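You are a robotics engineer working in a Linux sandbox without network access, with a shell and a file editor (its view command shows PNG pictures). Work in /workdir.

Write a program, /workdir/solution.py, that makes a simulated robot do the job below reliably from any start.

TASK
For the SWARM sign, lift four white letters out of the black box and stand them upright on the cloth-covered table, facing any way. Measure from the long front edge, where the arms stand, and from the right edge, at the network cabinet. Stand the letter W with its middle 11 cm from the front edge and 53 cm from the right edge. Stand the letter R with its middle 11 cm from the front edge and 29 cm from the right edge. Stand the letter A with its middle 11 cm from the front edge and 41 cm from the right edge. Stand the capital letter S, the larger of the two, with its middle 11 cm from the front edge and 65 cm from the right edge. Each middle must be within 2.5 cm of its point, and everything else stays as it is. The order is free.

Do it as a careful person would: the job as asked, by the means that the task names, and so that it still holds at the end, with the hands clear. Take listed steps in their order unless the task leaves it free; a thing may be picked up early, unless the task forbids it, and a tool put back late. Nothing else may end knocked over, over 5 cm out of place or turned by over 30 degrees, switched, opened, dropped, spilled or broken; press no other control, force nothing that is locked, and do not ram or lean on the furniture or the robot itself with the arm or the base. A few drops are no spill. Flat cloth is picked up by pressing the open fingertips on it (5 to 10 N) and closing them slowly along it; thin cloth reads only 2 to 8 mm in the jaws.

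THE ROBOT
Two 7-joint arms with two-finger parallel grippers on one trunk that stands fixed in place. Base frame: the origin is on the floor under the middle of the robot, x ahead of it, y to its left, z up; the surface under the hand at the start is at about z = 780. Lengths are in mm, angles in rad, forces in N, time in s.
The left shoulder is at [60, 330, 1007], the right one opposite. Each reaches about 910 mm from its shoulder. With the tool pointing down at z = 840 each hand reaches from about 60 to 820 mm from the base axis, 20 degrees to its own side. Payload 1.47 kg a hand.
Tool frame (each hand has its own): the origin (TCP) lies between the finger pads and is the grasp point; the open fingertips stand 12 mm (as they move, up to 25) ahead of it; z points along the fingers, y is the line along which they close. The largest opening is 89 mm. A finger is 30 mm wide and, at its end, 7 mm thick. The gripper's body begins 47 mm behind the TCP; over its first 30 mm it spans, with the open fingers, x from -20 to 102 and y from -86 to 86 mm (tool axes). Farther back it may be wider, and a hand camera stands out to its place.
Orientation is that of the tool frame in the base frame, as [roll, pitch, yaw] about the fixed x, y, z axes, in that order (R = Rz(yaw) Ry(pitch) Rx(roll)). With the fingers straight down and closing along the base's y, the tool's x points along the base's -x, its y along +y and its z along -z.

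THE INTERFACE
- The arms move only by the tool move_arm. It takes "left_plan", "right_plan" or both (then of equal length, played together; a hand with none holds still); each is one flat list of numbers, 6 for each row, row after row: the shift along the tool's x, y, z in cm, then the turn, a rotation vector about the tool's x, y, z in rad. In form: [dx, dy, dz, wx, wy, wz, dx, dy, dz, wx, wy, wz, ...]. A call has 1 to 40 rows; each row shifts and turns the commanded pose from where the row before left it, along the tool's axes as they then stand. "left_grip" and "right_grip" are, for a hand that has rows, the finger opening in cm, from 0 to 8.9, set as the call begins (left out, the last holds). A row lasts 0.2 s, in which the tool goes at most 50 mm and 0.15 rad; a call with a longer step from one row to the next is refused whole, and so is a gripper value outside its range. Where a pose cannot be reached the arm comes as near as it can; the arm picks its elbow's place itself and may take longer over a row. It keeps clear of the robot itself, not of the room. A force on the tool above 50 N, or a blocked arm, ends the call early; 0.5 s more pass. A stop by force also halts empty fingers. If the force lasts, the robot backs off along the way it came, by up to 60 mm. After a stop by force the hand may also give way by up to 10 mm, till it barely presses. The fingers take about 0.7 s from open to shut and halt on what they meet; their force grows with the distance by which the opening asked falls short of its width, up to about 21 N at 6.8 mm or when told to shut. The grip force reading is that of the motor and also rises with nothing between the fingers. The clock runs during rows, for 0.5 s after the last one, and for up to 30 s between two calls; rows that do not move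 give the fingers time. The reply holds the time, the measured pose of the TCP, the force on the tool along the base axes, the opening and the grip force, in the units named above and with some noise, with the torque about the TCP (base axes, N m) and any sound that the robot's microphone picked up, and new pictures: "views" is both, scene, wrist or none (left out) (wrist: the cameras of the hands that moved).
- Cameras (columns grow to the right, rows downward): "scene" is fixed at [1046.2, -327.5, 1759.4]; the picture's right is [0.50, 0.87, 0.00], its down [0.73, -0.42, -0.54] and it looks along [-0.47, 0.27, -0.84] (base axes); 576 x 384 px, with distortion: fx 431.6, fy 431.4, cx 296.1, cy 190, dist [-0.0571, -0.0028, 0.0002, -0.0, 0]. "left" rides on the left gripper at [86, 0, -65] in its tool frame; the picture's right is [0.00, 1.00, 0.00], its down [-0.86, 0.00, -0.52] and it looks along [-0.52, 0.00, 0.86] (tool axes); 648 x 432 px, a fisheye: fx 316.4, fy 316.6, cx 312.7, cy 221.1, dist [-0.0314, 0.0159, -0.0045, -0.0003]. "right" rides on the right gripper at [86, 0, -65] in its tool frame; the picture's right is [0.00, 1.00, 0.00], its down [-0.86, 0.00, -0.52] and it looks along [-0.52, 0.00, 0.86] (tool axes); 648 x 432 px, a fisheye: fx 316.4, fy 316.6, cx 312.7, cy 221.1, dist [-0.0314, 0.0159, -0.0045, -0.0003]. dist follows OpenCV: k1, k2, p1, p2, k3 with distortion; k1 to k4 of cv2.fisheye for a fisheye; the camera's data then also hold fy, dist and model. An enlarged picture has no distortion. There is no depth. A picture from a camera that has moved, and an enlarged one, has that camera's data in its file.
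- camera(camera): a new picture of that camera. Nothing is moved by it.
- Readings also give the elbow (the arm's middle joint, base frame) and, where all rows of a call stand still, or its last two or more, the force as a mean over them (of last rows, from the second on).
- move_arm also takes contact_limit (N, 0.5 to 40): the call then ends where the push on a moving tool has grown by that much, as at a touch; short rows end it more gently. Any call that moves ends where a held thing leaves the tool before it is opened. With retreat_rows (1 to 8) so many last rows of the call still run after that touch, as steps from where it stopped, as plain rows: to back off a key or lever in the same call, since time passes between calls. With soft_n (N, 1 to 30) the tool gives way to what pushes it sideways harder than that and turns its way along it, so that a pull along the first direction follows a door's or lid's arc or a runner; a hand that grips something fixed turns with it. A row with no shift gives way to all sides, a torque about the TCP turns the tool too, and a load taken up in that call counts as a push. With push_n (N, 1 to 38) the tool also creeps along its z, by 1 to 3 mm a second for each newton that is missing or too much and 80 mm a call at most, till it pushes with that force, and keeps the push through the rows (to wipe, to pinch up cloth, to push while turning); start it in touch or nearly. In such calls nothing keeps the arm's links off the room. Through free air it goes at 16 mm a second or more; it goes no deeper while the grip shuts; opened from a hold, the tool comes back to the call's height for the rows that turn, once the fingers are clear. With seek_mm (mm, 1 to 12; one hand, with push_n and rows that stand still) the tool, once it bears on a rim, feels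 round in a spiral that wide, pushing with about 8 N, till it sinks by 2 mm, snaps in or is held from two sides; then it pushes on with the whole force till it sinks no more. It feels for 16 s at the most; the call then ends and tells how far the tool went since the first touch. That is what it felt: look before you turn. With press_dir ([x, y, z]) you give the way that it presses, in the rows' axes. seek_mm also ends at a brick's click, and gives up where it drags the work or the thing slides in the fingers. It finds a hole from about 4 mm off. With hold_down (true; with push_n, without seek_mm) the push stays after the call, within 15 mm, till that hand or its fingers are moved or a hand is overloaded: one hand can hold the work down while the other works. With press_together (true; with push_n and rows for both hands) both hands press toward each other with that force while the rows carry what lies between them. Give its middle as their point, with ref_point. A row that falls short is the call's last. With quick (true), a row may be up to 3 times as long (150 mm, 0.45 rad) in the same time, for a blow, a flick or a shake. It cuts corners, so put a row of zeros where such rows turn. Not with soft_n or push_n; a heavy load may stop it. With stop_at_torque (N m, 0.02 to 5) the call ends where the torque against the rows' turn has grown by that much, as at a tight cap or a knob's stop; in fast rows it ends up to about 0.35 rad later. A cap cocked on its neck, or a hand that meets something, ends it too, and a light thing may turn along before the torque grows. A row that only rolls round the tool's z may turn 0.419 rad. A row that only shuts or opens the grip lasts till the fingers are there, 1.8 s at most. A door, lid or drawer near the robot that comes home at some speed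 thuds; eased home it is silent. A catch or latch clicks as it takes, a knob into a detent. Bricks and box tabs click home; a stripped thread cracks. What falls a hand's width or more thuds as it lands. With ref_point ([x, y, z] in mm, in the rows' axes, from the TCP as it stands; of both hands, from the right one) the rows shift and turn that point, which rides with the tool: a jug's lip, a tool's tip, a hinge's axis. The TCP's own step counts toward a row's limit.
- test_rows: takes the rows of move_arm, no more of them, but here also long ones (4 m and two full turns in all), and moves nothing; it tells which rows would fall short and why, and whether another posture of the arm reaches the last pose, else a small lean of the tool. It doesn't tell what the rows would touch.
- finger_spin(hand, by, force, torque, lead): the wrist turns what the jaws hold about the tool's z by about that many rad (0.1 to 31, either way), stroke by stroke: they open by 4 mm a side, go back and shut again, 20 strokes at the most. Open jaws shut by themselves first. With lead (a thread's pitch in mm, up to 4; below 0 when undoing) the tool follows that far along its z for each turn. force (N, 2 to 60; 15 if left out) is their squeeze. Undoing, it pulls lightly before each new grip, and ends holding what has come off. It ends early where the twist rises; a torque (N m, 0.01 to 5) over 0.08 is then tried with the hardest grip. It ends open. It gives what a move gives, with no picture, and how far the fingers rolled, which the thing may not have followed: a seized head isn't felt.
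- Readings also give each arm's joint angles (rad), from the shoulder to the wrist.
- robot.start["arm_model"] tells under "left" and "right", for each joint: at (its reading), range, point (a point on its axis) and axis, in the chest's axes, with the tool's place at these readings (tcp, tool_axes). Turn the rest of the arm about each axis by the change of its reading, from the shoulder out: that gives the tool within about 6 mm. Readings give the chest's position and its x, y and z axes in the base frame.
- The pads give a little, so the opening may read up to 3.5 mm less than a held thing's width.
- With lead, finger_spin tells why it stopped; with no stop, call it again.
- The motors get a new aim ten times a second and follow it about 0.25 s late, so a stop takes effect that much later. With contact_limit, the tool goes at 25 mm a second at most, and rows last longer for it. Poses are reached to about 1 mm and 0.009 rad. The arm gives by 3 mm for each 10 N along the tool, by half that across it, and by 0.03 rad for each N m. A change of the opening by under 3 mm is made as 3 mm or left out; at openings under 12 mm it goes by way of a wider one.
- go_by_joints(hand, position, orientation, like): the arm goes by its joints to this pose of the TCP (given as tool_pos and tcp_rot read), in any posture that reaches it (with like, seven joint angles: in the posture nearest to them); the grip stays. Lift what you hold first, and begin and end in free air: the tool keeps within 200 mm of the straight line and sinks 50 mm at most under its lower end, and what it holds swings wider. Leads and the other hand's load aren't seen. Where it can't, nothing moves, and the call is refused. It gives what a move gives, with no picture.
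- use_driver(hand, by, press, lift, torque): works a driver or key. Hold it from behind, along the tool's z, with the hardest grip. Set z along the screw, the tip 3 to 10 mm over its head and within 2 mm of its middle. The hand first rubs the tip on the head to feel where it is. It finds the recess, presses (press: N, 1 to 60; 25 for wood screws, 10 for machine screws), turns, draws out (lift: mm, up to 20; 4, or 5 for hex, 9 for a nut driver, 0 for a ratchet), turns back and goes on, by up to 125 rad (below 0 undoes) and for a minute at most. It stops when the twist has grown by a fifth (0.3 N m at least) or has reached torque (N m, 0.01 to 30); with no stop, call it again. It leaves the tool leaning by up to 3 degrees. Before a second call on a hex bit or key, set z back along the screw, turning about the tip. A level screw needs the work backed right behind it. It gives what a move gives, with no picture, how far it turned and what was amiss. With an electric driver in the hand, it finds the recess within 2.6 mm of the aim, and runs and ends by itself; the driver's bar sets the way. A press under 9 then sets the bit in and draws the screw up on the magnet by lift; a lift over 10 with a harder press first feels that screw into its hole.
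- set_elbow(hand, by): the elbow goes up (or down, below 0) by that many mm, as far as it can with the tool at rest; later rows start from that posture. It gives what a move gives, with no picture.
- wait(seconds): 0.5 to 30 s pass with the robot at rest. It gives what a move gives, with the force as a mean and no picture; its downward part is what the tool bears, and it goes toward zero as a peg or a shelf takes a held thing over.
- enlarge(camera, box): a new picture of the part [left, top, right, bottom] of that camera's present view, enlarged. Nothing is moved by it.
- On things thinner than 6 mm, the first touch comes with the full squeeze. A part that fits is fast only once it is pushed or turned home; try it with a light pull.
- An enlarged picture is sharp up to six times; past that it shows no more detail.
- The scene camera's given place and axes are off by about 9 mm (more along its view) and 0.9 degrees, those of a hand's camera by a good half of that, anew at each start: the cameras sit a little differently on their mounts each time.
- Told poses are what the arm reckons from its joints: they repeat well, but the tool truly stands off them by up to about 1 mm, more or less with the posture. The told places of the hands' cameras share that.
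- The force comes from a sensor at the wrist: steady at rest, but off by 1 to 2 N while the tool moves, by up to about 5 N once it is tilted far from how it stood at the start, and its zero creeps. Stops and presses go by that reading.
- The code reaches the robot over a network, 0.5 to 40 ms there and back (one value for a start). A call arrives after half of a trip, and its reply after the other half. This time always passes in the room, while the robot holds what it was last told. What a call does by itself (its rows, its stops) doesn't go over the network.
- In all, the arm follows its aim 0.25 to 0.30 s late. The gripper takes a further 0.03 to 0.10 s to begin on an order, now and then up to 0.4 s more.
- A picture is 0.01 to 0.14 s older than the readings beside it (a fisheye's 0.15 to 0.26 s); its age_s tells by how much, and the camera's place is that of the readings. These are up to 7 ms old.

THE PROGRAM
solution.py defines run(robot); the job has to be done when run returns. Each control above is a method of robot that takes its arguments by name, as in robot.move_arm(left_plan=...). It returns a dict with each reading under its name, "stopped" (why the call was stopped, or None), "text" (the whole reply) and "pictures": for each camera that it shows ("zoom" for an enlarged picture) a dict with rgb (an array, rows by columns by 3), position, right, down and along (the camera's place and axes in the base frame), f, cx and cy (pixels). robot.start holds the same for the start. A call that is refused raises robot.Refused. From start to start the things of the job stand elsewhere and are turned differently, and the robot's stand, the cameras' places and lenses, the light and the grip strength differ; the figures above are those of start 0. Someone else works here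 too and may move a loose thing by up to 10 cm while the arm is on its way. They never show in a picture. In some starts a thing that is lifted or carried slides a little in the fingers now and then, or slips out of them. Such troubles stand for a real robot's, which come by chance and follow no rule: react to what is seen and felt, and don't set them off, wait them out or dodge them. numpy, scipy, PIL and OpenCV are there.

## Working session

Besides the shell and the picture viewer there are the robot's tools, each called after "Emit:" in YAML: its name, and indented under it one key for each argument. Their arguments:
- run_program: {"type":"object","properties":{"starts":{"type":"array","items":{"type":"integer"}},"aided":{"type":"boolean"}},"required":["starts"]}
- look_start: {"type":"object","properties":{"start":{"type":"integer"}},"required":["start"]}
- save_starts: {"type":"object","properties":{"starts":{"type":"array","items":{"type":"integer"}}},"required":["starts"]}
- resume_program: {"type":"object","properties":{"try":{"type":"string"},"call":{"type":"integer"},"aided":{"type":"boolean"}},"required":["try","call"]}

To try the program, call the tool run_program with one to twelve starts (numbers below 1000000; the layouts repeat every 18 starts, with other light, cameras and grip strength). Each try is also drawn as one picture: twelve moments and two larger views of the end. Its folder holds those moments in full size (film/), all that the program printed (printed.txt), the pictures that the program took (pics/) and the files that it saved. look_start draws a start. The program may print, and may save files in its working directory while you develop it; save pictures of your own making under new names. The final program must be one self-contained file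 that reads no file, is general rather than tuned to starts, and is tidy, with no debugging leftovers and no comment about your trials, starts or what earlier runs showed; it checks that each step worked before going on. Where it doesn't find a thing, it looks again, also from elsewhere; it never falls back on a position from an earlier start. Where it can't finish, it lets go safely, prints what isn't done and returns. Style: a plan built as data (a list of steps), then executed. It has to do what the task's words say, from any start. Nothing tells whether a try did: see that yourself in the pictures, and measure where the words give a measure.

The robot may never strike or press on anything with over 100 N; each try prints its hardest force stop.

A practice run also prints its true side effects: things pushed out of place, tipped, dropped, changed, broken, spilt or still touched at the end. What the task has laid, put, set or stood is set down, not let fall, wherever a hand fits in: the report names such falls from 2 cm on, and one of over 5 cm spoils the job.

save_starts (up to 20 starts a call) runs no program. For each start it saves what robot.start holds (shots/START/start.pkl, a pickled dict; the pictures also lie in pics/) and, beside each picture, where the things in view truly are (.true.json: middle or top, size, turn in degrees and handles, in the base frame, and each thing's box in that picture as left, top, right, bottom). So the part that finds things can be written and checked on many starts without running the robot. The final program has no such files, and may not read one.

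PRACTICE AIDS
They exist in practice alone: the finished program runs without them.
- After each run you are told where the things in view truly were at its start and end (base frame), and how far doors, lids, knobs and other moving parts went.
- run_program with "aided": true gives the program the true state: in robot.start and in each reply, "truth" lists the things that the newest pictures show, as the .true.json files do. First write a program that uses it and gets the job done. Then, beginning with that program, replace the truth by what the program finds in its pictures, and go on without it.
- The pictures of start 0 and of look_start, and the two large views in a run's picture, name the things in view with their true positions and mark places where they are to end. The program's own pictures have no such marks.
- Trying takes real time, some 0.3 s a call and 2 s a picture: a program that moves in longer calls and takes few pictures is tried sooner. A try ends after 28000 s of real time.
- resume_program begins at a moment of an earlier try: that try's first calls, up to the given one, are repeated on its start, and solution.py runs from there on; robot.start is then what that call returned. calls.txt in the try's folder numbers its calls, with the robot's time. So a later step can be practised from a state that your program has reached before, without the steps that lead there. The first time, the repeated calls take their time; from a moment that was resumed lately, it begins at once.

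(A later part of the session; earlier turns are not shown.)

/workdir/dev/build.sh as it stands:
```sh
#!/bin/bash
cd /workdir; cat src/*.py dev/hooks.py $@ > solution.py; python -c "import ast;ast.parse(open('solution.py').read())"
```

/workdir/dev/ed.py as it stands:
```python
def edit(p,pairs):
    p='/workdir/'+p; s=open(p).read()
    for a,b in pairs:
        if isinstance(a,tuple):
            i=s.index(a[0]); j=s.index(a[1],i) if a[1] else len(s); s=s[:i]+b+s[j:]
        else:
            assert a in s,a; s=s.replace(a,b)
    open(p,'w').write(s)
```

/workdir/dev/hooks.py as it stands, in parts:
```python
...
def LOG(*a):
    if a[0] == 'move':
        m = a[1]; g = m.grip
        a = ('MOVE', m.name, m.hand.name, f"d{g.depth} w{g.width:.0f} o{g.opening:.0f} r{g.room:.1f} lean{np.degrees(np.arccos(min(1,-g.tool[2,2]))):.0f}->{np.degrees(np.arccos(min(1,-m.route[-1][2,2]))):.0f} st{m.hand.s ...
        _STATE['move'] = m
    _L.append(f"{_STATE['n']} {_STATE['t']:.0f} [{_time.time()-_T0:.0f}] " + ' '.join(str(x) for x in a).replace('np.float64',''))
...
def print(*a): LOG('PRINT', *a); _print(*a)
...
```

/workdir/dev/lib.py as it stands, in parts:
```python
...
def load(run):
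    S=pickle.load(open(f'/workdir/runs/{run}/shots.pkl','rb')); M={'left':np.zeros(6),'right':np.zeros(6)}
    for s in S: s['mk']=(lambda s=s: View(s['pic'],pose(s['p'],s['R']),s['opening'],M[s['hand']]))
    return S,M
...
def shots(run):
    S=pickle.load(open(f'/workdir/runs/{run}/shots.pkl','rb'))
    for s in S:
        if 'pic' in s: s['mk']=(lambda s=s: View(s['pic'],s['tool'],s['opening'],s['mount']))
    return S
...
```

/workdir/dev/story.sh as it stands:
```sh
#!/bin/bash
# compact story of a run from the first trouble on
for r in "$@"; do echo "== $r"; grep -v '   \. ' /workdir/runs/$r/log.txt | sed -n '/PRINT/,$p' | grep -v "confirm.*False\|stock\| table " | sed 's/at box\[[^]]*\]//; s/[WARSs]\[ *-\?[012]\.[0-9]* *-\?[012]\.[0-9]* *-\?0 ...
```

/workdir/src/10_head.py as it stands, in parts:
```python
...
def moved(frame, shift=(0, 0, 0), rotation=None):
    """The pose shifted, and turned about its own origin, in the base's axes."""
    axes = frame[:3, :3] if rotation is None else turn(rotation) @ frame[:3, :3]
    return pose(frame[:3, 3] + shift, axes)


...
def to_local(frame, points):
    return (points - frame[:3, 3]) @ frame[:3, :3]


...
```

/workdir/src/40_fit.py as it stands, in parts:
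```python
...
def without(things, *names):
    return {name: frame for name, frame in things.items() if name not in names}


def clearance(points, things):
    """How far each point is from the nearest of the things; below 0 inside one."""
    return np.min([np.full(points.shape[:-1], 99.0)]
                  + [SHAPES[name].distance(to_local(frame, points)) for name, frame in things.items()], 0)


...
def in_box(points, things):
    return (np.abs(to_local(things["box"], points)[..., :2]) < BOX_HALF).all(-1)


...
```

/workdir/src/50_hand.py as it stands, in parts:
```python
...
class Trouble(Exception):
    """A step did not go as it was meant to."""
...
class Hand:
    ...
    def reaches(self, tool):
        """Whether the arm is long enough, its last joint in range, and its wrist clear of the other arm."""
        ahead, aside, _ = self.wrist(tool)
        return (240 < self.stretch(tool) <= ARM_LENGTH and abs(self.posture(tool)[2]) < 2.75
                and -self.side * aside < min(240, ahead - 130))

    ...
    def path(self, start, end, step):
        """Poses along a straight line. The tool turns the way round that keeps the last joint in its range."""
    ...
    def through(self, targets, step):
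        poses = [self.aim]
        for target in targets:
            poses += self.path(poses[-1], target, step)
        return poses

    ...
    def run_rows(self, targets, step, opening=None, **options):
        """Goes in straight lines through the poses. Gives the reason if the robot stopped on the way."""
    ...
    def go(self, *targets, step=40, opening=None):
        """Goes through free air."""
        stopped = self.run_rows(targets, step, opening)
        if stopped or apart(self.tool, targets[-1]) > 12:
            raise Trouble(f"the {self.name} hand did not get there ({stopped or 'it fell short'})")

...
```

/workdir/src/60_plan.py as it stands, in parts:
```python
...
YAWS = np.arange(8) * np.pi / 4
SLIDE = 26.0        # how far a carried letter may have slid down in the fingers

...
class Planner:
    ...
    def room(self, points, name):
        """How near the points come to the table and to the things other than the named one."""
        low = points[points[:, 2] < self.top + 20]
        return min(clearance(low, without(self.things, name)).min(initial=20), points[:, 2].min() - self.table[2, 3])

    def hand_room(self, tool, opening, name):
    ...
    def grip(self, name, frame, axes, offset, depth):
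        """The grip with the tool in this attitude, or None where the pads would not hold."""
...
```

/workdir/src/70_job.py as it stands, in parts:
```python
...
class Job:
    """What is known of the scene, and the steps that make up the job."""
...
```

Emit:
run_program:
  starts: [26,27]

```text
start 26: the program ran to its end; ended at 357 s after 169 calls; force stops 0; side effects: none; picture: runs/013_start26/film.png
truly, at the start (base frame, mm): letter w middle [694.0, -180.0, 852.0], turned -89.0 degrees; table's front strip top [509.0, 132.0, 780.0], turned -90.0 degrees; letter r middle [649.0, -57.0, 852.0], turned -89.0 degrees; letter a middle [661.0, -115.0, 852.0], turned 1.0 degrees; capital letter s middle [702.0, -60.0, 852.0], turned -93.0 degrees; letter box middle [690.0, -129.0, 827.0], turned -90.0 degrees; small letter s middle [726.0, -118.0, 844.0], turned -2.0 degrees; swing handle middle [746.0, -610.0, 1167.0], turned to 38.0 degrees (shut 0.0, open 50.0)
truly, at the end (base frame, mm): letter w middle [472.0, 61.0, 810.0], turned -90.0 degrees; table's front strip top [509.0, 132.0, 780.0], turned -90.0 degrees; letter r middle [472.0, -179.0, 810.0], turned -90.0 degrees; letter a middle [472.0, -59.0, 810.0], turned 90.0 degrees; capital letter s middle [472.0, 182.0, 810.0], turned -90.0 degrees
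truly, parts that move: swing handle turns from 0 (shut) to 50 (open) degrees: 38 at the start, 38 to 38 on the way, 38 at the end
All four letters stand on their places.

start 27: the program ran to its end; ended at 364 s after 185 calls; force stops 0; side effects: none; picture: runs/013_start27/film.png
truly, at the start (base frame, mm): letter w middle [694.0, -250.0, 852.0], turned -89.0 degrees; table's front strip top [509.0, 82.0, 780.0], turned -90.0 degrees; letter r middle [649.0, -127.0, 852.0], turned -89.0 degrees; letter a middle [661.0, -185.0, 852.0], turned 1.0 degrees; capital letter s middle [702.0, -130.0, 852.0], turned -93.0 degrees; letter box middle [690.0, -199.0, 827.0], turned -90.0 degrees; small letter s middle [726.0, -188.0, 844.0], turned -2.0 degrees
truly, at the end (base frame, mm): letter w middle [471.0, 12.0, 810.0], turned -90.0 degrees; table's front strip top [509.0, 82.0, 780.0], turned -90.0 degrees; letter r middle [471.0, -230.0, 810.0], turned -90.0 degrees; letter a middle [471.0, -108.0, 810.0], turned 90.0 degrees; capital letter s middle [472.0, 132.0, 810.0], turned -90.0 degrees
truly, parts that move: swing handle turns from 0 (shut) to 50 (open) degrees: 38 at the start, 38 to 38 on the way, 38 at the end
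All four letters stand on their places.
```

```bash
cd /workdir; cp solution.py dev/final_013.py; dev/build.sh; cat dev/rep.sh
```

```text
#!/bin/bash
# short report of runs
for d in /workdir/runs/$1_*; do echo "== $(basename $d) $(grep feel $d/log.txt | cut -d' ' -f5 | cut -c1-5) $(tail -1 $d/log.txt | cut -c1-42) moves: $(grep MOVE $d/log.txt | awk '{printf "%s%s ",$5,$7}')"; grep -E "PRINT|refused|test|Error" $d/log.txt | grep -v "All four" | cut -c1-200; done
```

Emit:
run_program:
  starts: [100,101,102,103,104,105,106,107,108,109,110,111]
  aided: true

```text
start 100: the program ran to its end; ended at 397 s after 216 calls; force stops 0; side effects: none; picture: runs/014_start100/film.png
truly, at the start (base frame, mm): letter w middle [644.0, 175.0, 852.0], turned -89.0 degrees; table's front strip top [459.0, 182.0, 780.0], turned -90.0 degrees; letter r middle [599.0, 298.0, 852.0], turned -89.0 degrees; letter a middle [611.0, 240.0, 852.0], turned 1.0 degrees; capital letter s middle [652.0, 295.0, 852.0], turned -93.0 degrees; letter box middle [640.0, 226.0, 827.0], turned -90.0 degrees; small letter s middle [676.0, 237.0, 844.0], turned -2.0 degrees
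truly, at the end (base frame, mm): letter w middle [424.0, 112.0, 810.0], turned -90.0 degrees; table's front strip top [459.0, 182.0, 780.0], turned -90.0 degrees; letter r middle [424.0, -128.0, 810.0], turned -90.0 degrees; letter a middle [424.0, -9.0, 810.0], turned -90.0 degrees; capital letter s middle [424.0, 233.0, 810.0], turned -90.0 degrees
Looking again: R is not where it was expected.
All four letters stand on their places.

start 101: the program ran to its end; ended at 466 s after 223 calls; force stops 0; side effects: none; picture: runs/014_start101/film.png
truly, at the start (base frame, mm): letter w middle [694.0, 136.0, 852.0], turned -89.0 degrees; table's front strip top [509.0, 132.0, 780.0], turned -90.0 degrees; letter r middle [649.0, 259.0, 852.0], turned -89.0 degrees; letter a middle [661.0, 201.0, 852.0], turned 1.0 degrees; capital letter s middle [702.0, 256.0, 852.0], turned -93.0 degrees; letter box middle [690.0, 187.0, 827.0], turned -90.0 degrees; small letter s middle [726.0, 198.0, 844.0], turned -2.0 degrees
truly, at the end (base frame, mm): letter w middle [474.0, 62.0, 810.0], turned -90.0 degrees; table's front strip top [509.0, 132.0, 780.0], turned -90.0 degrees; letter r middle [473.0, -178.0, 810.0], turned -90.0 degrees; letter a middle [473.0, -57.0, 810.0], turned -90.0 degrees; capital letter s middle [473.0, 182.0, 810.0], turned 90.0 degrees
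Looking again: the left hand did not get there (stopped in row 13 (left hand): the held thing left the tool; the commanded pose is now the measured one).
All four letters stand on their places.

start 102: the program ran to its end; ended at 378 s after 187 calls; force stops 0; side effects: none; picture: runs/014_start102/film.png
truly, at the start (base frame, mm): letter w middle [644.0, 0.0, 852.0], turned -89.0 degrees; table's front strip top [459.0, 132.0, 780.0], turned -90.0 degrees; letter r middle [599.0, 123.0, 852.0], turned -89.0 degrees; letter a middle [611.0, 65.0, 852.0], turned 1.0 degrees; capital letter s middle [652.0, 120.0, 852.0], turned -93.0 degrees; small letter s middle [676.0, 62.0, 844.0], turned -2.0 degrees; letter box middle [640.0, 51.0, 827.0], turned -90.0 degrees
truly, at the end (base frame, mm): letter w middle [424.0, 65.0, 810.0], turned -90.0 degrees; table's front strip top [459.0, 132.0, 780.0], turned -90.0 degrees; letter r middle [422.0, -174.0, 810.0], turned -90.0 degrees; letter a middle [423.0, -56.0, 810.0], turned -90.0 degrees; capital letter s middle [424.0, 190.0, 810.0], turned -90.0 degrees; swing handle middle [696.0, -610.0, 1167.0], turned to 38.0 degrees (shut 0.0, open 50.0)
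truly, parts that move: swing handle turns from 0 (shut) to 50 (open) degrees: 38 at the start, 38 to 38 on the way, 38 at the end; cabinet latch turns from 0 (shut) to 120 (open) degrees: 26 at the start, 26 to 26 on the way, 26 at the end
All four letters stand on their places.

start 103: the program ran to its end; ended at 396 s after 206 calls; force stops 0; side effects: none; picture: runs/014_start103/film.png
truly, at the start (base frame, mm): letter w middle [694.0, -220.0, 852.0], turned -89.0 degrees; table's front strip top [509.0, 83.0, 780.0], turned -90.0 degrees; letter r middle [649.0, -97.0, 852.0], turned -89.0 degrees; letter a middle [661.0, -155.0, 852.0], turned 1.0 degrees; capital letter s middle [702.0, -100.0, 852.0], turned -93.0 degrees; small letter s middle [726.0, -158.0, 844.0], turned -2.0 degrees; letter box middle [690.0, -169.0, 827.0], turned -90.0 degrees
truly, at the end (base frame, mm): letter w middle [473.0, 12.0, 810.0], turned -90.0 degrees; table's front strip top [509.0, 83.0, 780.0], turned -90.0 degrees; letter r middle [473.0, -229.0, 810.0], turned -90.0 degrees; letter a middle [473.0, -109.0, 810.0], turned 90.0 degrees; capital letter s middle [473.0, 133.0, 810.0], turned -90.0 degrees
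Looking again: the right hand did not get there (stopped in row 3 (right hand): the held thing left the tool; the commanded pose is now the measured one).
All four letters stand on their places.

start 104: the program ran to its end; ended at 331 s after 169 calls; force stops 0; side effects: none; picture: runs/014_start104/film.png
truly, at the start (base frame, mm): letter w middle [694.0, -152.0, 852.0], turned -89.0 degrees; table's front strip top [509.0, 132.0, 780.0], turned -90.0 degrees; letter r middle [649.0, -29.0, 852.0], turned -89.0 degrees; letter a middle [661.0, -87.0, 852.0], turned 1.0 degrees; capital letter s middle [702.0, -32.0, 852.0], turned -93.0 degrees; letter box middle [690.0, -101.0, 827.0], turned -90.0 degrees; small letter s middle [726.0, -90.0, 844.0], turned -2.0 degrees
truly, at the end (base frame, mm): letter w middle [473.0, 64.0, 810.0], turned -91.0 degrees; table's front strip top [509.0, 132.0, 780.0], turned -90.0 degrees; letter r middle [473.0, -176.0, 810.0], turned -90.0 degrees; letter a middle [473.0, -56.0, 810.0], turned 90.0 degrees; capital letter s middle [473.0, 185.0, 810.0], turned -90.0 degrees
truly, parts that move: swing handle turns from 0 (shut) to 50 (open) degrees: 38 at the start, 38 to 38 on the way, 38 at the end
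All four letters stand on their places.

start 105: the program ran to its end; ended at 349 s after 184 calls; force stops 0; side effects: none; picture: runs/014_start105/film.png
truly, at the start (base frame, mm): letter w middle [694.0, 109.0, 852.0], turned -89.0 degrees; table's front strip top [509.0, 132.0, 780.0], turned -90.0 degrees; letter r middle [649.0, 232.0, 852.0], turned -89.0 degrees; letter a middle [661.0, 174.0, 852.0], turned 1.0 degrees; capital letter s middle [702.0, 229.0, 852.0], turned -93.0 degrees; letter box middle [690.0, 160.0, 827.0], turned -90.0 degrees; small letter s middle [726.0, 171.0, 844.0], turned -2.0 degrees
truly, at the end (base frame, mm): letter w middle [473.0, 61.0, 810.0], turned -90.0 degrees; table's front strip top [509.0, 132.0, 780.0], turned -90.0 degrees; letter r middle [472.0, -179.0, 810.0], turned -90.0 degrees; letter a middle [472.0, -58.0, 810.0], turned -90.0 degrees; capital letter s middle [472.0, 182.0, 810.0], turned -90.0 degrees
truly, parts that move: swing handle turns from 0 (shut) to 50 (open) degrees: 38 at the start, 38 to 38 on the way, 38 at the end
All four letters stand on their places.

start 106: the program ran to its end; ended at 354 s after 187 calls; force stops 0; side effects: none; picture: runs/014_start106/film.png
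truly, at the start (base frame, mm): letter w middle [692.0, -107.0, 852.0], turned -89.0 degrees; table's front strip top [459.0, 82.0, 780.0], turned -90.0 degrees; letter r middle [647.0, 16.0, 852.0], turned -89.0 degrees; letter a middle [659.0, -42.0, 852.0], turned 1.0 degrees; capital letter s middle [700.0, 13.0, 852.0], turned -93.0 degrees; small letter s middle [724.0, -45.0, 844.0], turned -2.0 degrees; letter box middle [688.0, -56.0, 827.0], turned -90.0 degrees
truly, at the end (base frame, mm): letter w middle [423.0, 12.0, 810.0], turned -90.0 degrees; table's front strip top [459.0, 82.0, 780.0], turned -90.0 degrees; letter r middle [424.0, -229.0, 810.0], turned -90.0 degrees; letter a middle [424.0, -109.0, 810.0], turned 90.0 degrees; capital letter s middle [423.0, 131.0, 810.0], turned -90.0 degrees
All four letters stand on their places.

start 107: the program ran to its end; ended at 352 s after 187 calls; force stops 0; side effects: none; picture: runs/014_start107/film.png
truly, at the start (base frame, mm): letter w middle [675.0, -7.0, 852.0], turned -89.0 degrees; table's front strip top [459.0, 182.0, 780.0], turned -90.0 degrees; letter r middle [630.0, 116.0, 852.0], turned -89.0 degrees; letter a middle [642.0, 58.0, 852.0], turned 1.0 degrees; capital letter s middle [683.0, 113.0, 852.0], turned -93.0 degrees; small letter s middle [707.0, 55.0, 844.0], turned -2.0 degrees; letter box middle [671.0, 44.0, 827.0], turned -90.0 degrees
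truly, at the end (base frame, mm): letter w middle [423.0, 113.0, 810.0], turned -90.0 degrees; table's front strip top [459.0, 182.0, 780.0], turned -90.0 degrees; letter r middle [424.0, -128.0, 810.0], turned -90.0 degrees; letter a middle [424.0, -8.0, 810.0], turned -90.0 degrees; capital letter s middle [424.0, 233.0, 810.0], turned -90.0 degrees; swing handle middle [696.0, -560.0, 1167.0], turned to 38.0 degrees (shut 0.0, open 50.0)
truly, parts that move: swing handle turns from 0 (shut) to 50 (open) degrees: 38 at the start, 38 to 38 on the way, 38 at the end
All four letters stand on their places.

start 108: the program ran to its end; ended at 356 s after 184 calls; force stops 0; side effects: none; picture: runs/014_start108/film.png
truly, at the start (base frame, mm): letter w middle [694.0, 14.0, 852.0], turned -89.0 degrees; table's front strip top [509.0, 82.0, 780.0], turned -90.0 degrees; letter r middle [649.0, 137.0, 852.0], turned -89.0 degrees; letter a middle [661.0, 79.0, 852.0], turned 1.0 degrees; capital letter s middle [702.0, 134.0, 852.0], turned -93.0 degrees; letter box middle [690.0, 65.0, 827.0], turned -90.0 degrees; small letter s middle [726.0, 76.0, 844.0], turned -2.0 degrees
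truly, at the end (base frame, mm): letter w middle [473.0, 13.0, 810.0], turned -90.0 degrees; table's front strip top [509.0, 82.0, 780.0], turned -90.0 degrees; letter r middle [474.0, -228.0, 810.0], turned -90.0 degrees; letter a middle [474.0, -108.0, 810.0], turned -90.0 degrees; capital letter s middle [472.0, 134.0, 810.0], turned -89.0 degrees
All four letters stand on their places.

start 109: the program ran to its end; ended at 357 s after 186 calls; force stops 0; side effects: none; picture: runs/014_start109/film.png
truly, at the start (base frame, mm): letter w middle [694.0, -142.0, 852.0], turned -89.0 degrees; table's front strip top [509.0, 82.0, 780.0], turned -90.0 degrees; letter r middle [649.0, -19.0, 852.0], turned -89.0 degrees; letter a middle [661.0, -77.0, 852.0], turned 1.0 degrees; capital letter s middle [702.0, -22.0, 852.0], turned -93.0 degrees; small letter s middle [726.0, -80.0, 844.0], turned -2.0 degrees; letter box middle [690.0, -91.0, 827.0], turned -90.0 degrees
truly, at the end (base frame, mm): letter w middle [473.0, 11.0, 810.0], turned -90.0 degrees; table's front strip top [509.0, 82.0, 780.0], turned -90.0 degrees; letter r middle [472.0, -228.0, 810.0], turned -90.0 degrees; letter a middle [472.0, -108.0, 810.0], turned 90.0 degrees; capital letter s middle [473.0, 131.0, 810.0], turned -90.0 degrees
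All four letters stand on their places.

start 110: the program ran to its end; ended at 347 s after 185 calls; force stops 0; side effects: none; picture: runs/014_start110/film.png
truly, at the start (base frame, mm): letter w middle [644.0, -177.0, 852.0], turned -89.0 degrees; table's front strip top [459.0, 83.0, 780.0], turned -90.0 degrees; letter r middle [599.0, -54.0, 852.0], turned -89.0 degrees; letter a middle [611.0, -112.0, 852.0], turned 1.0 degrees; capital letter s middle [652.0, -57.0, 852.0], turned -93.0 degrees; letter box middle [640.0, -126.0, 827.0], turned -90.0 degrees; small letter s middle [676.0, -115.0, 844.0], turned -2.0 degrees
truly, at the end (base frame, mm): letter w middle [423.0, 14.0, 810.0], turned -90.0 degrees; table's front strip top [459.0, 83.0, 780.0], turned -90.0 degrees; letter r middle [423.0, -227.0, 810.0], turned -90.0 degrees; letter a middle [423.0, -106.0, 810.0], turned 90.0 degrees; capital letter s middle [423.0, 135.0, 810.0], turned -90.0 degrees
All four letters stand on their places.

start 111: the program ran to its end; ended at 349 s after 184 calls; force stops 0; side effects: none; picture: runs/014_start111/film.png
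truly, at the start (base frame, mm): letter w middle [694.0, 87.0, 852.0], turned -89.0 degrees; table's front strip top [509.0, 82.0, 780.0], turned -90.0 degrees; letter r middle [649.0, 210.0, 852.0], turned -89.0 degrees; letter a middle [661.0, 152.0, 852.0], turned 1.0 degrees; capital letter s middle [702.0, 207.0, 852.0], turned -93.0 degrees; letter box middle [690.0, 138.0, 827.0], turned -90.0 degrees; small letter s middle [726.0, 149.0, 844.0], turned -2.0 degrees
truly, at the end (base frame, mm): letter w middle [473.0, 13.0, 810.0], turned -90.0 degrees; table's front strip top [509.0, 82.0, 780.0], turned -90.0 degrees; letter r middle [474.0, -228.0, 810.0], turned -90.0 degrees; letter a middle [473.0, -108.0, 810.0], turned -90.0 degrees; capital letter s middle [473.0, 134.0, 810.0], turned -90.0 degrees
All four letters stand on their places.
```

```bash
cd /workdir; dev/story.sh 014_start101 014_start103 014_start100; for r in 101 103; do grep -B3 "PRINT Looking" runs/014_start$r/log.txt | cut -c1-170; done
```

```text
== 014_start101
115 !: the left hand did not get there (stopped in row 13 (left hand): the held thing left the tool; the commanded pose is now the
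126 S[ 0 -0 0.5]up[ 1 0 -0.1]T95
134 S[ 0 -0 0.5]up[ 1 0 -0.1]T95 
134 MOVE S left d34 w40 o54 r7 lean34->60 st348 [481 229 821.7] -> [473 182 810.] up [0 0 1.]
160 MOVE R left d6 w40 o54 r3 lean0->0 st536 [650 262 899.4] -> [677 248 852.] up [0 0 1.]
176 MOVE R left d34 w40 o54 r7 lean0->0 st559 [678 251 871.9] -> [ 473 -178 810.] up [0 0 1.]
223 PRINT All four letters stand on their places.
== 014_start103
44 !: the right hand did not get there (stopped in row 3 (right hand): the held thing left the tool; the commanded pose is now the
54 MOVE W right d34 w40 o54 r7 lean0->0 st583 [ 697 -215 871.9] -> [472 10 810 ] up [0 0 1.]
71 MOVE A right d11 w40 o46 r2 lean0->0 st566 [ 661 -154 894.4] -> [ 661 -168 852 ] up [ 0 -0 1.]
88 MOVE A right d34 w40 o54 r6 lean0->0 st557 [ 661 -169 871.9] -> [ 472 -109 810 ] up [0 0 1.]
106 MOVE S right d6 w40 o44 r2 lean0->0 st622 [702 -99 899.4] -> [712 -99 852 ] up [-0 -0 1.]
123 MOVE S right d34 w40 o49 r3 lean0->0 st626 [712 -99 871.9] -> [471 130 810 ] up [0 0 1.]
141 MOVE R right d6 w40 o54 r3 lean0->0 st576 [648 -93 899.4] -> [ 676 -107 852.] up [-0 0 1.]
158 MOVE R right d34 w40 o54 r7 lean0->0 st590 [ 675 -103 871.9] -> [ 472 -229 810 ] up [0 0 1.]
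206 PRINT All four letters stand on their places.
== 014_start100
142 !: R is not where it was expected.
153 MOVE R left d6 w40 o54 r3 lean0->0 st484 [596 281 899.4] -> [618 257 852 ] up [0 0 1.]
169 MOVE R left d34 w40 o49 r4 lean0->0 st499 [618 271 871.9] -> [ 424 -128 810.] up [0 0 1.]
216 PRINT All four letters stand on their places.
113 213 [383]   . mo l [714.4 252.5 874.8] o 40.1 F [0.3, -0.1, -0.6] j [ 0.2  0.8 -0.1  1.2  0.1  1.2  1.6] lim 
114 214 [386]   . mo l [714.4 252.9 929.7] o 40.1 F [0.3, -0.2, -0.3] j [ 0.2  0.7 -0.1  1.1  0.1  1.3  1.6]  
115 218 [395]   . mo l [472.9 182.  869.2] o 0.0 F [0.5, 0.0, 0.2] j [ 0.4  0.  -0.   2.3 -0.   0.8  1.9]  stopped in row 13 (left hand): the held thing left the tool; th
115 218 [395] PRINT Looking again: the left hand did not get there (stopped in row 13 (left hand): the held thing left the tool; the commanded pose is now the measured on
42 91 [139]   . mo r [ 693.2 -218.7  871.5] o 39.9 F [0.0, -0.2, -0.1] j [ 0.2  0.7 -0.   1.3  0.   1.1  1.7]  
43 92 [141]   . mo r [ 693.7 -218.6  874.5] o 39.9 F [0.0, 0.0, -0.4] j [ 0.2  0.7 -0.   1.3  0.   1.1  1.7] lim 
44 94 [143]   . mo r [ 693.6 -218.7  935.5] o 0.0 F [0.1, 0.0, 0.1] j [ 0.2  0.6 -0.1  1.2  0.   1.3  1.7]  stopped in row 3 (right hand): the held thing left the tool; t
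44 94 [143] PRINT Looking again: the right hand did not get there (stopped in row 3 (right hand): the held thing left the tool; the commanded pose is now the measured one
```

View /workdir/runs/014_start102/film.png

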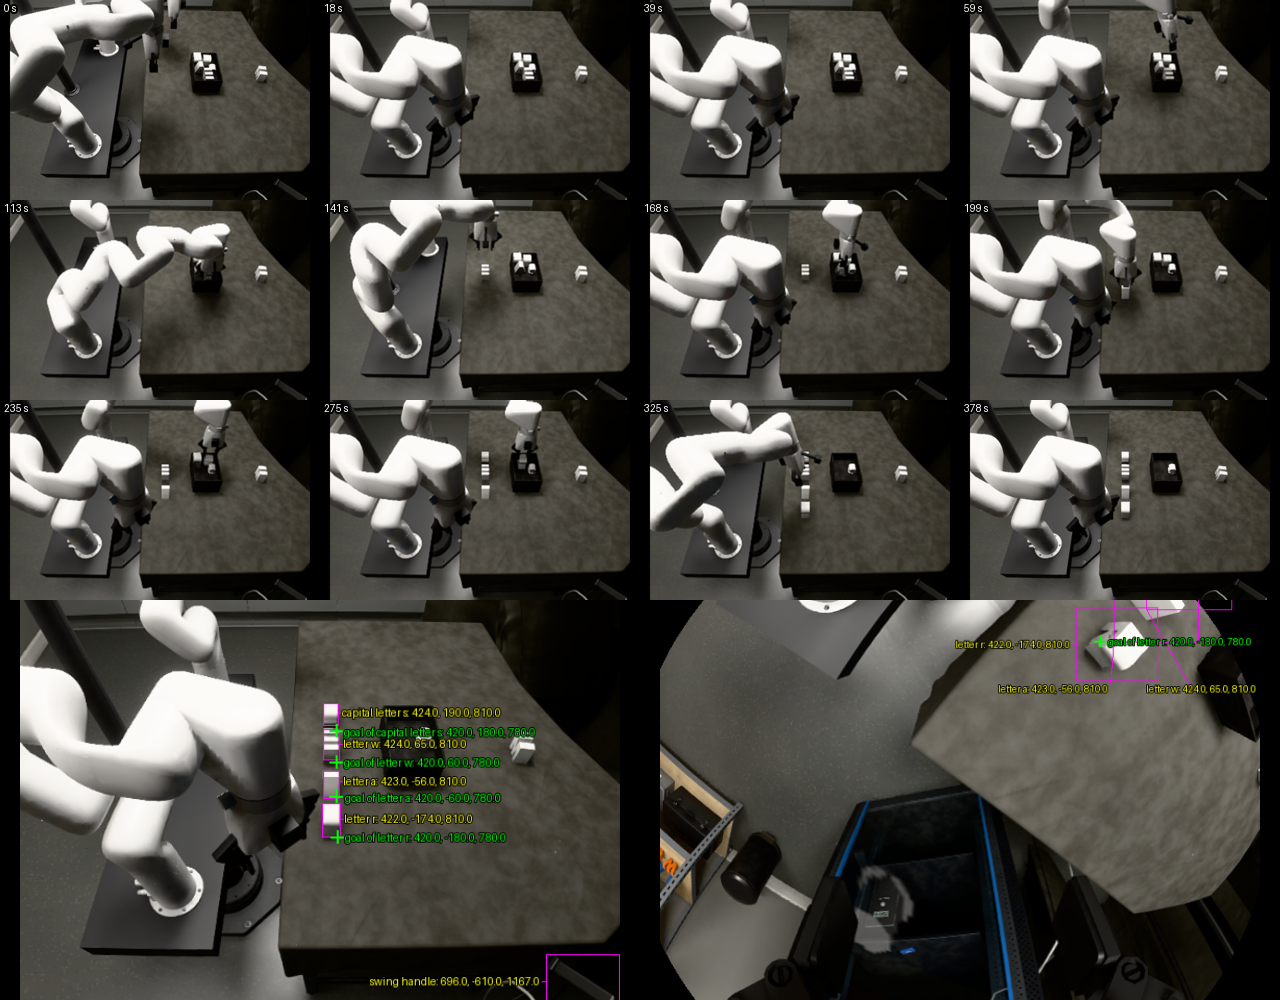

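```bash
cd /workdir; cat > /tmp/e4.py <<'E'
import sys; sys.path.insert(0,'dev')
from ed import edit
edit('src/60_plan.py',[
('''        """How near the points come to the table and to the things other than the named one."""
        low = points[points[:, 2] < self.top + 20]
        return min(clearance(low, without(self.things, name)).min(initial=20), points[:, 2].min() - self.table[2, 3])
''','''        """How near the points come to the table, to the cabinet and to the things other than the named one."""
        _, aside, above = to_local(self.table, points).min(0)
        low = points[points[:, 2] < self.top + 20]
        return min(clearance(low, without(self.things, name)).min(initial=20), above, aside + CABINET_GAP)
'''),
('''SLIDE = 26.0 ''','''CABINET_GAP = 50.0  # how far a hand may stand out over the table's right edge
SLIDE = 26.0 '''),
])
E
python /tmp/e4.py; cat > dev/force.py <<'E'

# forced drops
_carry = Job.carry
def _carry2(s, move):
    if 'rng' not in _STATE:
        _STATE['rng'] = np.random.default_rng(int(s.hands[0].robot.start['pictures']['scene']['rgb'].sum())); _STATE['k'] = _STATE['rng'].integers(0, 4)
    rng = _STATE['rng']
    if move.route[1][2, 3] < move.route[0][2, 3] + 10 or not in_box(move.route[0][:3, 3], s.things): return _carry(s, move)
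    _STATE['k'] -= 1
    if _STATE['k'] != -1: return _carry(s, move)
    hand, r = move.hand, move.route
    P = hand.through(r[1:-1], 10)[4:]
    k = int(rng.uniform(0.1, 0.9) * len(P)); p = P[k]
    hand.go(*P[1:k + 1:2], p, step=25)
    a = rng.uniform(0, 6.3); q = moved(p, 8 * Z, rng.uniform(0, .35) * np.array([np.cos(a), np.sin(a), 0]))
    if hand.reaches(q): hand.go(q, step=25)
    LOG('PRINT forced', move.name, round(k / len(P), 2), hand.tool[:3, 3])
    hand.run_rows([moved(hand.aim, (P[min(k + 5, len(P) - 1)] - p)[:3, 3] * (1, 1, 0) + 5 * Z)], 25, 60); hand.grip(0)
    raise Trouble('forced')
Job.carry = _carry2
E
dev/build.sh dev/force.py
```

```text
(no output)
```

Emit:
run_program:
  starts: [112,113,114,115,116,117,118,119,120,121,122,123]
  aided: true

```text
start 112: the program ran to its end; ended at 558 s after 269 calls; force stops 0; side effects: none; picture: runs/015_start112/film.png
truly, at the start (base frame, mm): letter w middle [694.0, -232.0, 852.0], turned -89.0 degrees; table's front strip top [509.0, 82.0, 780.0], turned -90.0 degrees; letter r middle [649.0, -109.0, 852.0], turned -89.0 degrees; letter a middle [661.0, -167.0, 852.0], turned 1.0 degrees; capital letter s middle [702.0, -112.0, 852.0], turned -93.0 degrees; letter box middle [690.0, -181.0, 827.0], turned -90.0 degrees; small letter s middle [726.0, -170.0, 844.0], turned -2.0 degrees
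truly, at the end (base frame, mm): letter w middle [473.0, 15.0, 810.0], turned -90.0 degrees; table's front strip top [509.0, 82.0, 780.0], turned -90.0 degrees; letter r middle [474.0, -227.0, 810.0], turned -90.0 degrees; letter a middle [473.0, -107.0, 810.0], turned 90.0 degrees; capital letter s middle [473.0, 132.0, 810.0], turned 0.0 degrees
Looking again: A is not where it was expected.
Looking again: forced.
All four letters stand on their places.

start 113: the program ran to its end; ended at 446 s after 232 calls; force stops 0; side effects: none; picture: runs/015_start113/film.png
truly, at the start (base frame, mm): letter w middle [644.0, 65.0, 852.0], turned -89.0 degrees; table's front strip top [459.0, 83.0, 780.0], turned -90.0 degrees; letter r middle [599.0, 188.0, 852.0], turned -89.0 degrees; letter a middle [611.0, 130.0, 852.0], turned 1.0 degrees; capital letter s middle [652.0, 185.0, 852.0], turned -93.0 degrees; small letter s middle [676.0, 127.0, 844.0], turned -2.0 degrees; letter box middle [640.0, 116.0, 827.0], turned -90.0 degrees
truly, at the end (base frame, mm): letter w middle [423.0, 12.0, 810.0], turned -90.0 degrees; table's front strip top [459.0, 83.0, 780.0], turned -90.0 degrees; letter r middle [424.0, -228.0, 810.0], turned -90.0 degrees; letter a middle [424.0, -108.0, 810.0], turned -90.0 degrees; capital letter s middle [424.0, 132.0, 810.0], turned -90.0 degrees
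truly, parts that move: swing handle turns from 0 (shut) to 50 (open) degrees: 38 at the start, 38 to 38 on the way, 38 at the end
Looking again: forced.
Looking again: R is not where it was expected.
All four letters stand on their places.

start 114: the program ran to its end; ended at 525 s after 249 calls; force stops 0; side effects: none; picture: runs/015_start114/film.png
truly, at the start (base frame, mm): letter w middle [694.0, 72.0, 852.0], turned -89.0 degrees; table's front strip top [509.0, 182.0, 780.0], turned -90.0 degrees; letter r middle [649.0, 195.0, 852.0], turned -89.0 degrees; letter a middle [661.0, 137.0, 852.0], turned 1.0 degrees; capital letter s middle [702.0, 192.0, 852.0], turned -93.0 degrees; letter box middle [690.0, 123.0, 827.0], turned -90.0 degrees; small letter s middle [726.0, 134.0, 844.0], turned -2.0 degrees
truly, at the end (base frame, mm): letter w middle [472.0, 113.0, 810.0], turned -91.0 degrees; table's front strip top [509.0, 182.0, 780.0], turned -90.0 degrees; letter r middle [471.0, -127.0, 810.0], turned -90.0 degrees; letter a middle [472.0, -7.0, 810.0], turned -91.0 degrees; capital letter s middle [474.0, 231.0, 810.0], turned 134.0 degrees
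Looking again: forced.
All four letters stand on their places.

start 115: the program ran to its end; ended at 550 s after 268 calls; force stops 0; side effects: none; picture: runs/015_start115/film.png
truly, at the start (base frame, mm): letter w middle [593.0, -57.0, 852.0], turned -89.0 degrees; table's front strip top [509.0, 132.0, 780.0], turned -90.0 degrees; letter r middle [548.0, 66.0, 852.0], turned -89.0 degrees; letter a middle [560.0, 8.0, 852.0], turned 1.0 degrees; capital letter s middle [601.0, 63.0, 852.0], turned -93.0 degrees; letter box middle [589.0, -6.0, 827.0], turned -90.0 degrees; small letter s middle [625.0, 5.0, 844.0], turned -2.0 degrees
truly, at the end (base frame, mm): letter w middle [472.0, 61.0, 810.0], turned 0.0 degrees; table's front strip top [509.0, 132.0, 780.0], turned -90.0 degrees; letter r middle [473.0, -178.0, 810.0], turned -90.0 degrees; letter a middle [471.0, -59.0, 810.0], turned -180.0 degrees; capital letter s middle [472.0, 182.0, 810.0], turned 45.0 degrees
truly, parts that move: swing handle turns from 0 (shut) to 50 (open) degrees: 38 at the start, 38 to 38 on the way, 38 at the end
Looking again: forced.
All four letters stand on their places.

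start 116: the program ran to its end; ended at 482 s after 237 calls; force stops 0; side effects: none; picture: runs/015_start116/film.png
truly, at the start (base frame, mm): letter w middle [694.0, -180.0, 852.0], turned -89.0 degrees; table's front strip top [509.0, 132.0, 780.0], turned -90.0 degrees; letter r middle [649.0, -57.0, 852.0], turned -89.0 degrees; letter a middle [661.0, -115.0, 852.0], turned 1.0 degrees; capital letter s middle [702.0, -60.0, 852.0], turned -93.0 degrees; letter box middle [690.0, -129.0, 827.0], turned -90.0 degrees; small letter s middle [726.0, -118.0, 844.0], turned -2.0 degrees
truly, at the end (base frame, mm): letter w middle [472.0, 61.0, 810.0], turned -90.0 degrees; table's front strip top [509.0, 132.0, 780.0], turned -90.0 degrees; letter r middle [472.0, -178.0, 810.0], turned -90.0 degrees; letter a middle [472.0, -58.0, 810.0], turned 90.0 degrees; capital letter s middle [473.0, 181.0, 810.0], turned -180.0 degrees
truly, parts that move: swing handle turns from 0 (shut) to 50 (open) degrees: 38 at the start, 38 to 38 on the way, 38 at the end
Looking again: forced.
All four letters stand on their places.

start 117: the program ran to its end; ended at 454 s after 226 calls; force stops 0; side effects: letter w was dropped, not set down; letter w was let fall 6 cm into its place; picture: runs/015_start117/film.png
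truly, at the start (base frame, mm): letter w middle [694.0, -250.0, 852.0], turned -89.0 degrees; table's front strip top [509.0, 82.0, 780.0], turned -90.0 degrees; letter r middle [649.0, -127.0, 852.0], turned -89.0 degrees; letter a middle [661.0, -185.0, 852.0], turned 1.0 degrees; capital letter s middle [702.0, -130.0, 852.0], turned -93.0 degrees; letter box middle [690.0, -199.0, 827.0], turned -90.0 degrees; small letter s middle [726.0, -188.0, 844.0], turned -2.0 degrees
truly, at the end (base frame, mm): letter w middle [473.0, 11.0, 810.0], turned 180.0 degrees; table's front strip top [509.0, 82.0, 780.0], turned -90.0 degrees; letter r middle [472.0, -227.0, 810.0], turned -90.0 degrees; letter a middle [473.0, -108.0, 810.0], turned 90.0 degrees; capital letter s middle [472.0, 134.0, 810.0], turned -90.0 degrees
Looking again: forced.
All four letters stand on their places.

start 118: the program ran to its end; ended at 466 s after 231 calls; force stops 0; side effects: letter w was dropped, not set down; letter w was let fall 8 cm into its place; picture: runs/015_start118/film.png
truly, at the start (base frame, mm): letter w middle [644.0, 175.0, 852.0], turned -89.0 degrees; table's front strip top [459.0, 182.0, 780.0], turned -90.0 degrees; letter r middle [599.0, 298.0, 852.0], turned -89.0 degrees; letter a middle [611.0, 240.0, 852.0], turned 1.0 degrees; capital letter s middle [652.0, 295.0, 852.0], turned -93.0 degrees; letter box middle [640.0, 226.0, 827.0], turned -90.0 degrees; small letter s middle [676.0, 237.0, 844.0], turned -2.0 degrees
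truly, at the end (base frame, mm): letter w middle [424.0, 113.0, 810.0], turned -90.0 degrees; table's front strip top [459.0, 182.0, 780.0], turned -90.0 degrees; letter r middle [423.0, -126.0, 810.0], turned -90.0 degrees; letter a middle [423.0, -7.0, 810.0], turned -90.0 degrees; capital letter s middle [424.0, 234.0, 810.0], turned -90.0 degrees; swing handle middle [696.0, -560.0, 1167.0], turned to 38.0 degrees (shut 0.0, open 50.0)
truly, parts that move: swing handle turns from 0 (shut) to 50 (open) degrees: 38 at the start, 38 to 38 on the way, 38 at the end
Looking again: forced.
Looking again: W is not where it was expected.
All four letters stand on their places.

start 119: the program ran to its end; ended at 450 s after 224 calls; force stops 0; side effects: letter s was dropped, not set down; capital letter s was let fall 7 cm into its place; picture: runs/015_start119/film.png
truly, at the start (base frame, mm): letter w middle [694.0, 136.0, 852.0], turned -89.0 degrees; table's front strip top [509.0, 132.0, 780.0], turned -90.0 degrees; letter r middle [649.0, 259.0, 852.0], turned -89.0 degrees; letter a middle [661.0, 201.0, 852.0], turned 1.0 degrees; capital letter s middle [702.0, 256.0, 852.0], turned -93.0 degrees; letter box middle [690.0, 187.0, 827.0], turned -90.0 degrees; small letter s middle [726.0, 198.0, 844.0], turned -2.0 degrees
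truly, at the end (base frame, mm): letter w middle [474.0, 65.0, 810.0], turned -90.0 degrees; table's front strip top [509.0, 132.0, 780.0], turned -90.0 degrees; letter r middle [474.0, -176.0, 810.0], turned -90.0 degrees; letter a middle [474.0, -57.0, 810.0], turned -90.0 degrees; capital letter s middle [474.0, 187.0, 810.0], turned -90.0 degrees
Looking again: forced.
All four letters stand on their places.

start 120: the program ran to its end; ended at 493 s after 235 calls; force stops 0; side effects: none; picture: runs/015_start120/film.png
truly, at the start (base frame, mm): letter w middle [644.0, 0.0, 852.0], turned -89.0 degrees; table's front strip top [459.0, 132.0, 780.0], turned -90.0 degrees; letter r middle [599.0, 123.0, 852.0], turned -89.0 degrees; letter a middle [611.0, 65.0, 852.0], turned 1.0 degrees; capital letter s middle [652.0, 120.0, 852.0], turned -93.0 degrees; small letter s middle [676.0, 62.0, 844.0], turned -2.0 degrees; letter box middle [640.0, 51.0, 827.0], turned -90.0 degrees
truly, at the end (base frame, mm): letter w middle [426.0, 62.0, 810.0], turned -90.0 degrees; table's front strip top [459.0, 132.0, 780.0], turned -90.0 degrees; letter r middle [425.0, -178.0, 810.0], turned -90.0 degrees; letter a middle [425.0, -58.0, 810.0], turned -90.0 degrees; capital letter s middle [425.0, 184.0, 810.0], turned -90.0 degrees
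Looking again: forced.
Looking again: A is not where it was expected.
All four letters stand on their places.

start 121: the program ran to its end; ended at 562 s after 288 calls; force stops 0; side effects: none; picture: runs/015_start121/film.png
truly, at the start (base frame, mm): letter w middle [694.0, -220.0, 852.0], turned -89.0 degrees; table's front strip top [509.0, 82.0, 780.0], turned -90.0 degrees; letter r middle [649.0, -97.0, 852.0], turned -89.0 degrees; letter a middle [661.0, -155.0, 852.0], turned 1.0 degrees; capital letter s middle [702.0, -100.0, 852.0], turned -93.0 degrees; letter box middle [690.0, -169.0, 827.0], turned -90.0 degrees; small letter s middle [726.0, -158.0, 844.0], turned -2.0 degrees
truly, at the end (base frame, mm): letter w middle [472.0, 12.0, 810.0], turned -90.0 degrees; table's front strip top [509.0, 82.0, 780.0], turned -90.0 degrees; letter r middle [472.0, -228.0, 810.0], turned -90.0 degrees; letter a middle [472.0, -109.0, 810.0], turned 180.0 degrees; capital letter s middle [472.0, 133.0, 810.0], turned -90.0 degrees
truly, parts that move: swing handle turns from 0 (shut) to 50 (open) degrees: 38 at the start, 38 to 38 on the way, 38 at the end
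Looking again: A is not where it was expected.
Looking again: forced.
Looking again: the right hand did not get there (stopped in row 1 (right hand): the held thing left the tool; the commanded pose is now the measured one).
All four letters stand on their places.

start 122: the program ran to its end; ended at 426 s after 198 calls; force stops 0; side effects: none; picture: runs/015_start122/film.png
truly, at the start (base frame, mm): letter w middle [694.0, -152.0, 852.0], turned -89.0 degrees; table's front strip top [509.0, 132.0, 780.0], turned -90.0 degrees; letter r middle [649.0, -29.0, 852.0], turned -89.0 degrees; letter a middle [661.0, -87.0, 852.0], turned 1.0 degrees; capital letter s middle [702.0, -32.0, 852.0], turned -93.0 degrees; letter box middle [690.0, -101.0, 827.0], turned -90.0 degrees; small letter s middle [726.0, -90.0, 844.0], turned -2.0 degrees
truly, at the end (base frame, mm): letter w middle [469.0, 67.0, 810.0], turned 94.0 degrees; table's front strip top [509.0, 132.0, 780.0], turned -90.0 degrees; letter r middle [473.0, -175.0, 810.0], turned -90.0 degrees; letter a middle [473.0, -55.0, 810.0], turned 90.0 degrees; capital letter s middle [472.0, 185.0, 810.0], turned -90.0 degrees
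Looking again: forced.
Looking again: A is not where it was expected.
All four letters stand on their places.

start 123: the program ran to its end; ended at 556 s after 275 calls; force stops 0; side effects: none; picture: runs/015_start123/film.png
truly, at the start (base frame, mm): letter w middle [694.0, 109.0, 852.0], turned -89.0 degrees; table's front strip top [509.0, 132.0, 780.0], turned -90.0 degrees; letter r middle [649.0, 232.0, 852.0], turned -89.0 degrees; letter a middle [661.0, 174.0, 852.0], turned 1.0 degrees; capital letter s middle [702.0, 229.0, 852.0], turned -93.0 degrees; letter box middle [690.0, 160.0, 827.0], turned -90.0 degrees; small letter s middle [726.0, 171.0, 844.0], turned -2.0 degrees
truly, at the end (base frame, mm): letter w middle [472.0, 62.0, 810.0], turned -90.0 degrees; table's front strip top [509.0, 132.0, 780.0], turned -90.0 degrees; letter r middle [472.0, -177.0, 810.0], turned -90.0 degrees; letter a middle [472.0, -57.0, 810.0], turned -90.0 degrees; capital letter s middle [472.0, 183.0, 810.0], turned 0.0 degrees
truly, parts that move: swing handle turns from 0 (shut) to 50 (open) degrees: 38 at the start, 38 to 38 on the way, 38 at the end
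Looking again: forced.
All four letters stand on their places.
```

```bash
cd /workdir; dev/story.sh 015_start117 015_start118 015_start119 015_start122| cut -c1-120; for r in 117 118 119; do python - <<E
import pickle
S=pickle.load(open('/workdir/runs/015_start$r/shots.pkl','rb'))
n='W' if $r<119 else 'S'; last=None
for s in S:
    if 'truth' in s and n in s['truth']:
        c=[round(x) for x in s['truth'][n]['centre']]
        if c!=last: print($r,s['n'],c,s['truth'][n].get('tilt'),end=' | ')
        last=c
print()
E
done
```

```text
== 015_start117
44 PRINT forced W 0.82 [511 -33 907.4]
46 !: forced.
57 W[0 0 0.1]up[-1 -0 0.2]T78
65 W[0 0 0.1]up[-1 -0 0.2]T78 
65 MOVE W left d34 w40 o54 r7 lean9->69 st461 [505 31 846.6] -> [472 12 810.] up [0 0 1.]
92 MOVE A right d11 w40 o46 r2 lean0->0 st559 [ 661 -185 894.4] -> [ 661 -199 852 ] up [ 0 -0 1.]
109 MOVE A right d34 w40 o54 r6 lean0->0 st551 [ 661 -199 871.9] -> [ 472 -108 810.] up [0 0 1.]
127 MOVE S right d6 w40 o44 r2 lean0->0 st612 [ 702 -130 899.4] -> [ 712 -130 852 ] up [ 0 -0 1.]
144 MOVE S right d34 w40 o49 r3 lean0->0 st616 [ 711 -131 871.9] -> [472 132 810.] up [0 0 1.]
162 MOVE R right d6 w40 o54 r3 lean0->0 st565 [ 649 -123 899.4] -> [ 675 -137 852 ] up [-0 -0 1.]
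179 MOVE R right d34 w40 o54 r7 lean0->0 st581 [ 676 -134 871.9] -> [ 472 -228 810.] up [0 0 1.]
226 PRINT All four letters stand on their places.
== 015_start118
44 PRINT forced W 0.79 [470 126 911.9]
46 !: forced.
65 MOVE W left d34 w40 o54 r7 lean0->0 st380 [451 108 829.9] -> [424 114 810.] up [0 0 1.]
69 confirm W [2 1.6] 6 0.14 [(0.87), (0.87), (0.36)] True
69 !: W is not where it was expected.
80 MOVE W left d26 w40 o54 r7 lean0->0 st409 [495 133 837.9] -> [424 114 810.] up [0 0 1.]
97 MOVE A left d11 w40 o44 r2 lean0->0 st501 [611 240 894.4] -> [611 226 852 ] up [-0 -0 1.]
114 MOVE A left d34 w40 o54 r6 lean0->0 st498 [611 224 871.9] -> [424 -6 810.] up [0 0 1.]
132 MOVE S left d6 w40 o44 r2 lean0->0 st535 [652 294 899.4] -> [662 294 852 ] up [-0 -0 1.]
149 MOVE S left d34 w40 o46 r3 lean0->0 st538 [661 294 871.9] -> [424 234 810.] up [0 0 1.]
167 MOVE R left d6 w40 o54 r3 lean0->0 st484 [599 301 899.4] -> [626 287 852 ] up [-0 0 1.]
184 MOVE R left d34 w40 o54 r7 lean0->0 st505 [627 290 871.9] -> [ 424 -126 810.] up [0 0 1.]
231 PRINT All four letters stand on their places.
== 015_start119
114 PRINT forced S 0.83 [513 195 906.4]
116 !: forced.
127 S[-0 -0 0.5]up[-0 0 1 ]T15
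135 S[-0 -0 0.5]up[-0 0 1 ]T15 
135 MOVE S left d34 w40 o54 r7 lean1->14 st395 [504 184 831.3] -> [474 184 810.] up [0 0 1.]
161 MOVE R left d6 w40 o54 r3 lean0->0 st535 [648 262 899.4] -> [675 247 852 ] up [0 0 1.]
177 MOVE R left d34 w40 o54 r7 lean0->0 st556 [675 250 871.9] -> [ 474 -176 810.] up [0 0 1.]
224 PRINT All four letters stand on their places.
== 015_start122
44 PRINT forced W 0.25 [ 658 -116 974.2]
46 !: forced.
55 W[-2 1 -0.5]up[-1 -0 0.2]T78 
55 MOVE W right d16 w40 o54 r7 lean10->70 st565 [ 648 -154 905.5] -> [472 65 810.] up [0 0 1.]
82 MOVE A right d11 w40 o44 r2 lean0->0 st588 [660 -85 894.4] -> [660 -99 852 ] up [0 0 1.]
87 confirm A [2 8.3] 11 0.57 [(0.86), (0.86), (0.22)] True
87 !: A is not where it was expected.
98 MOVE A right d34 w40 o54 r7 lean7->7 st548 [ 664 -114 872.7] -> [472 -55 810.] up [0 0 1.]
115 MOVE R right d6 w40 o44 r2 lean0->0 st604 [648 -23 899.4] -> [ 673 -138 852 ] up [ 0 -0 1.]
133 MOVE R right d34 w40 o54 r7 lean0->0 st579 [ 673 -135 871.9] -> [ 472 -175 810.] up [0 0 1.]
151 MOVE S right d34 w40 o54 r7 lean7->7 st626 [701 -33 872.3] -> [472 185 810.] up [0 0 1.]
198 PRINT All four letters stand on their places.
117 3 [694, -250, 852] 0 | 117 51 [503, 25, 811] 78 | 117 86 [473, 11, 810] 0 | 
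118 3 [644, 175, 852] 0 | 118 51 [451, 109, 810] 0 | 118 69 [495, 134, 810] 0 | 118 97 [424, 113, 810] 0 | 
119 3 [702, 256, 852] 0 | 119 102 [712, 257, 852] 0 | 119 121 [505, 185, 810] 15 | 119 155 [474, 187, 810] 0 | 
```

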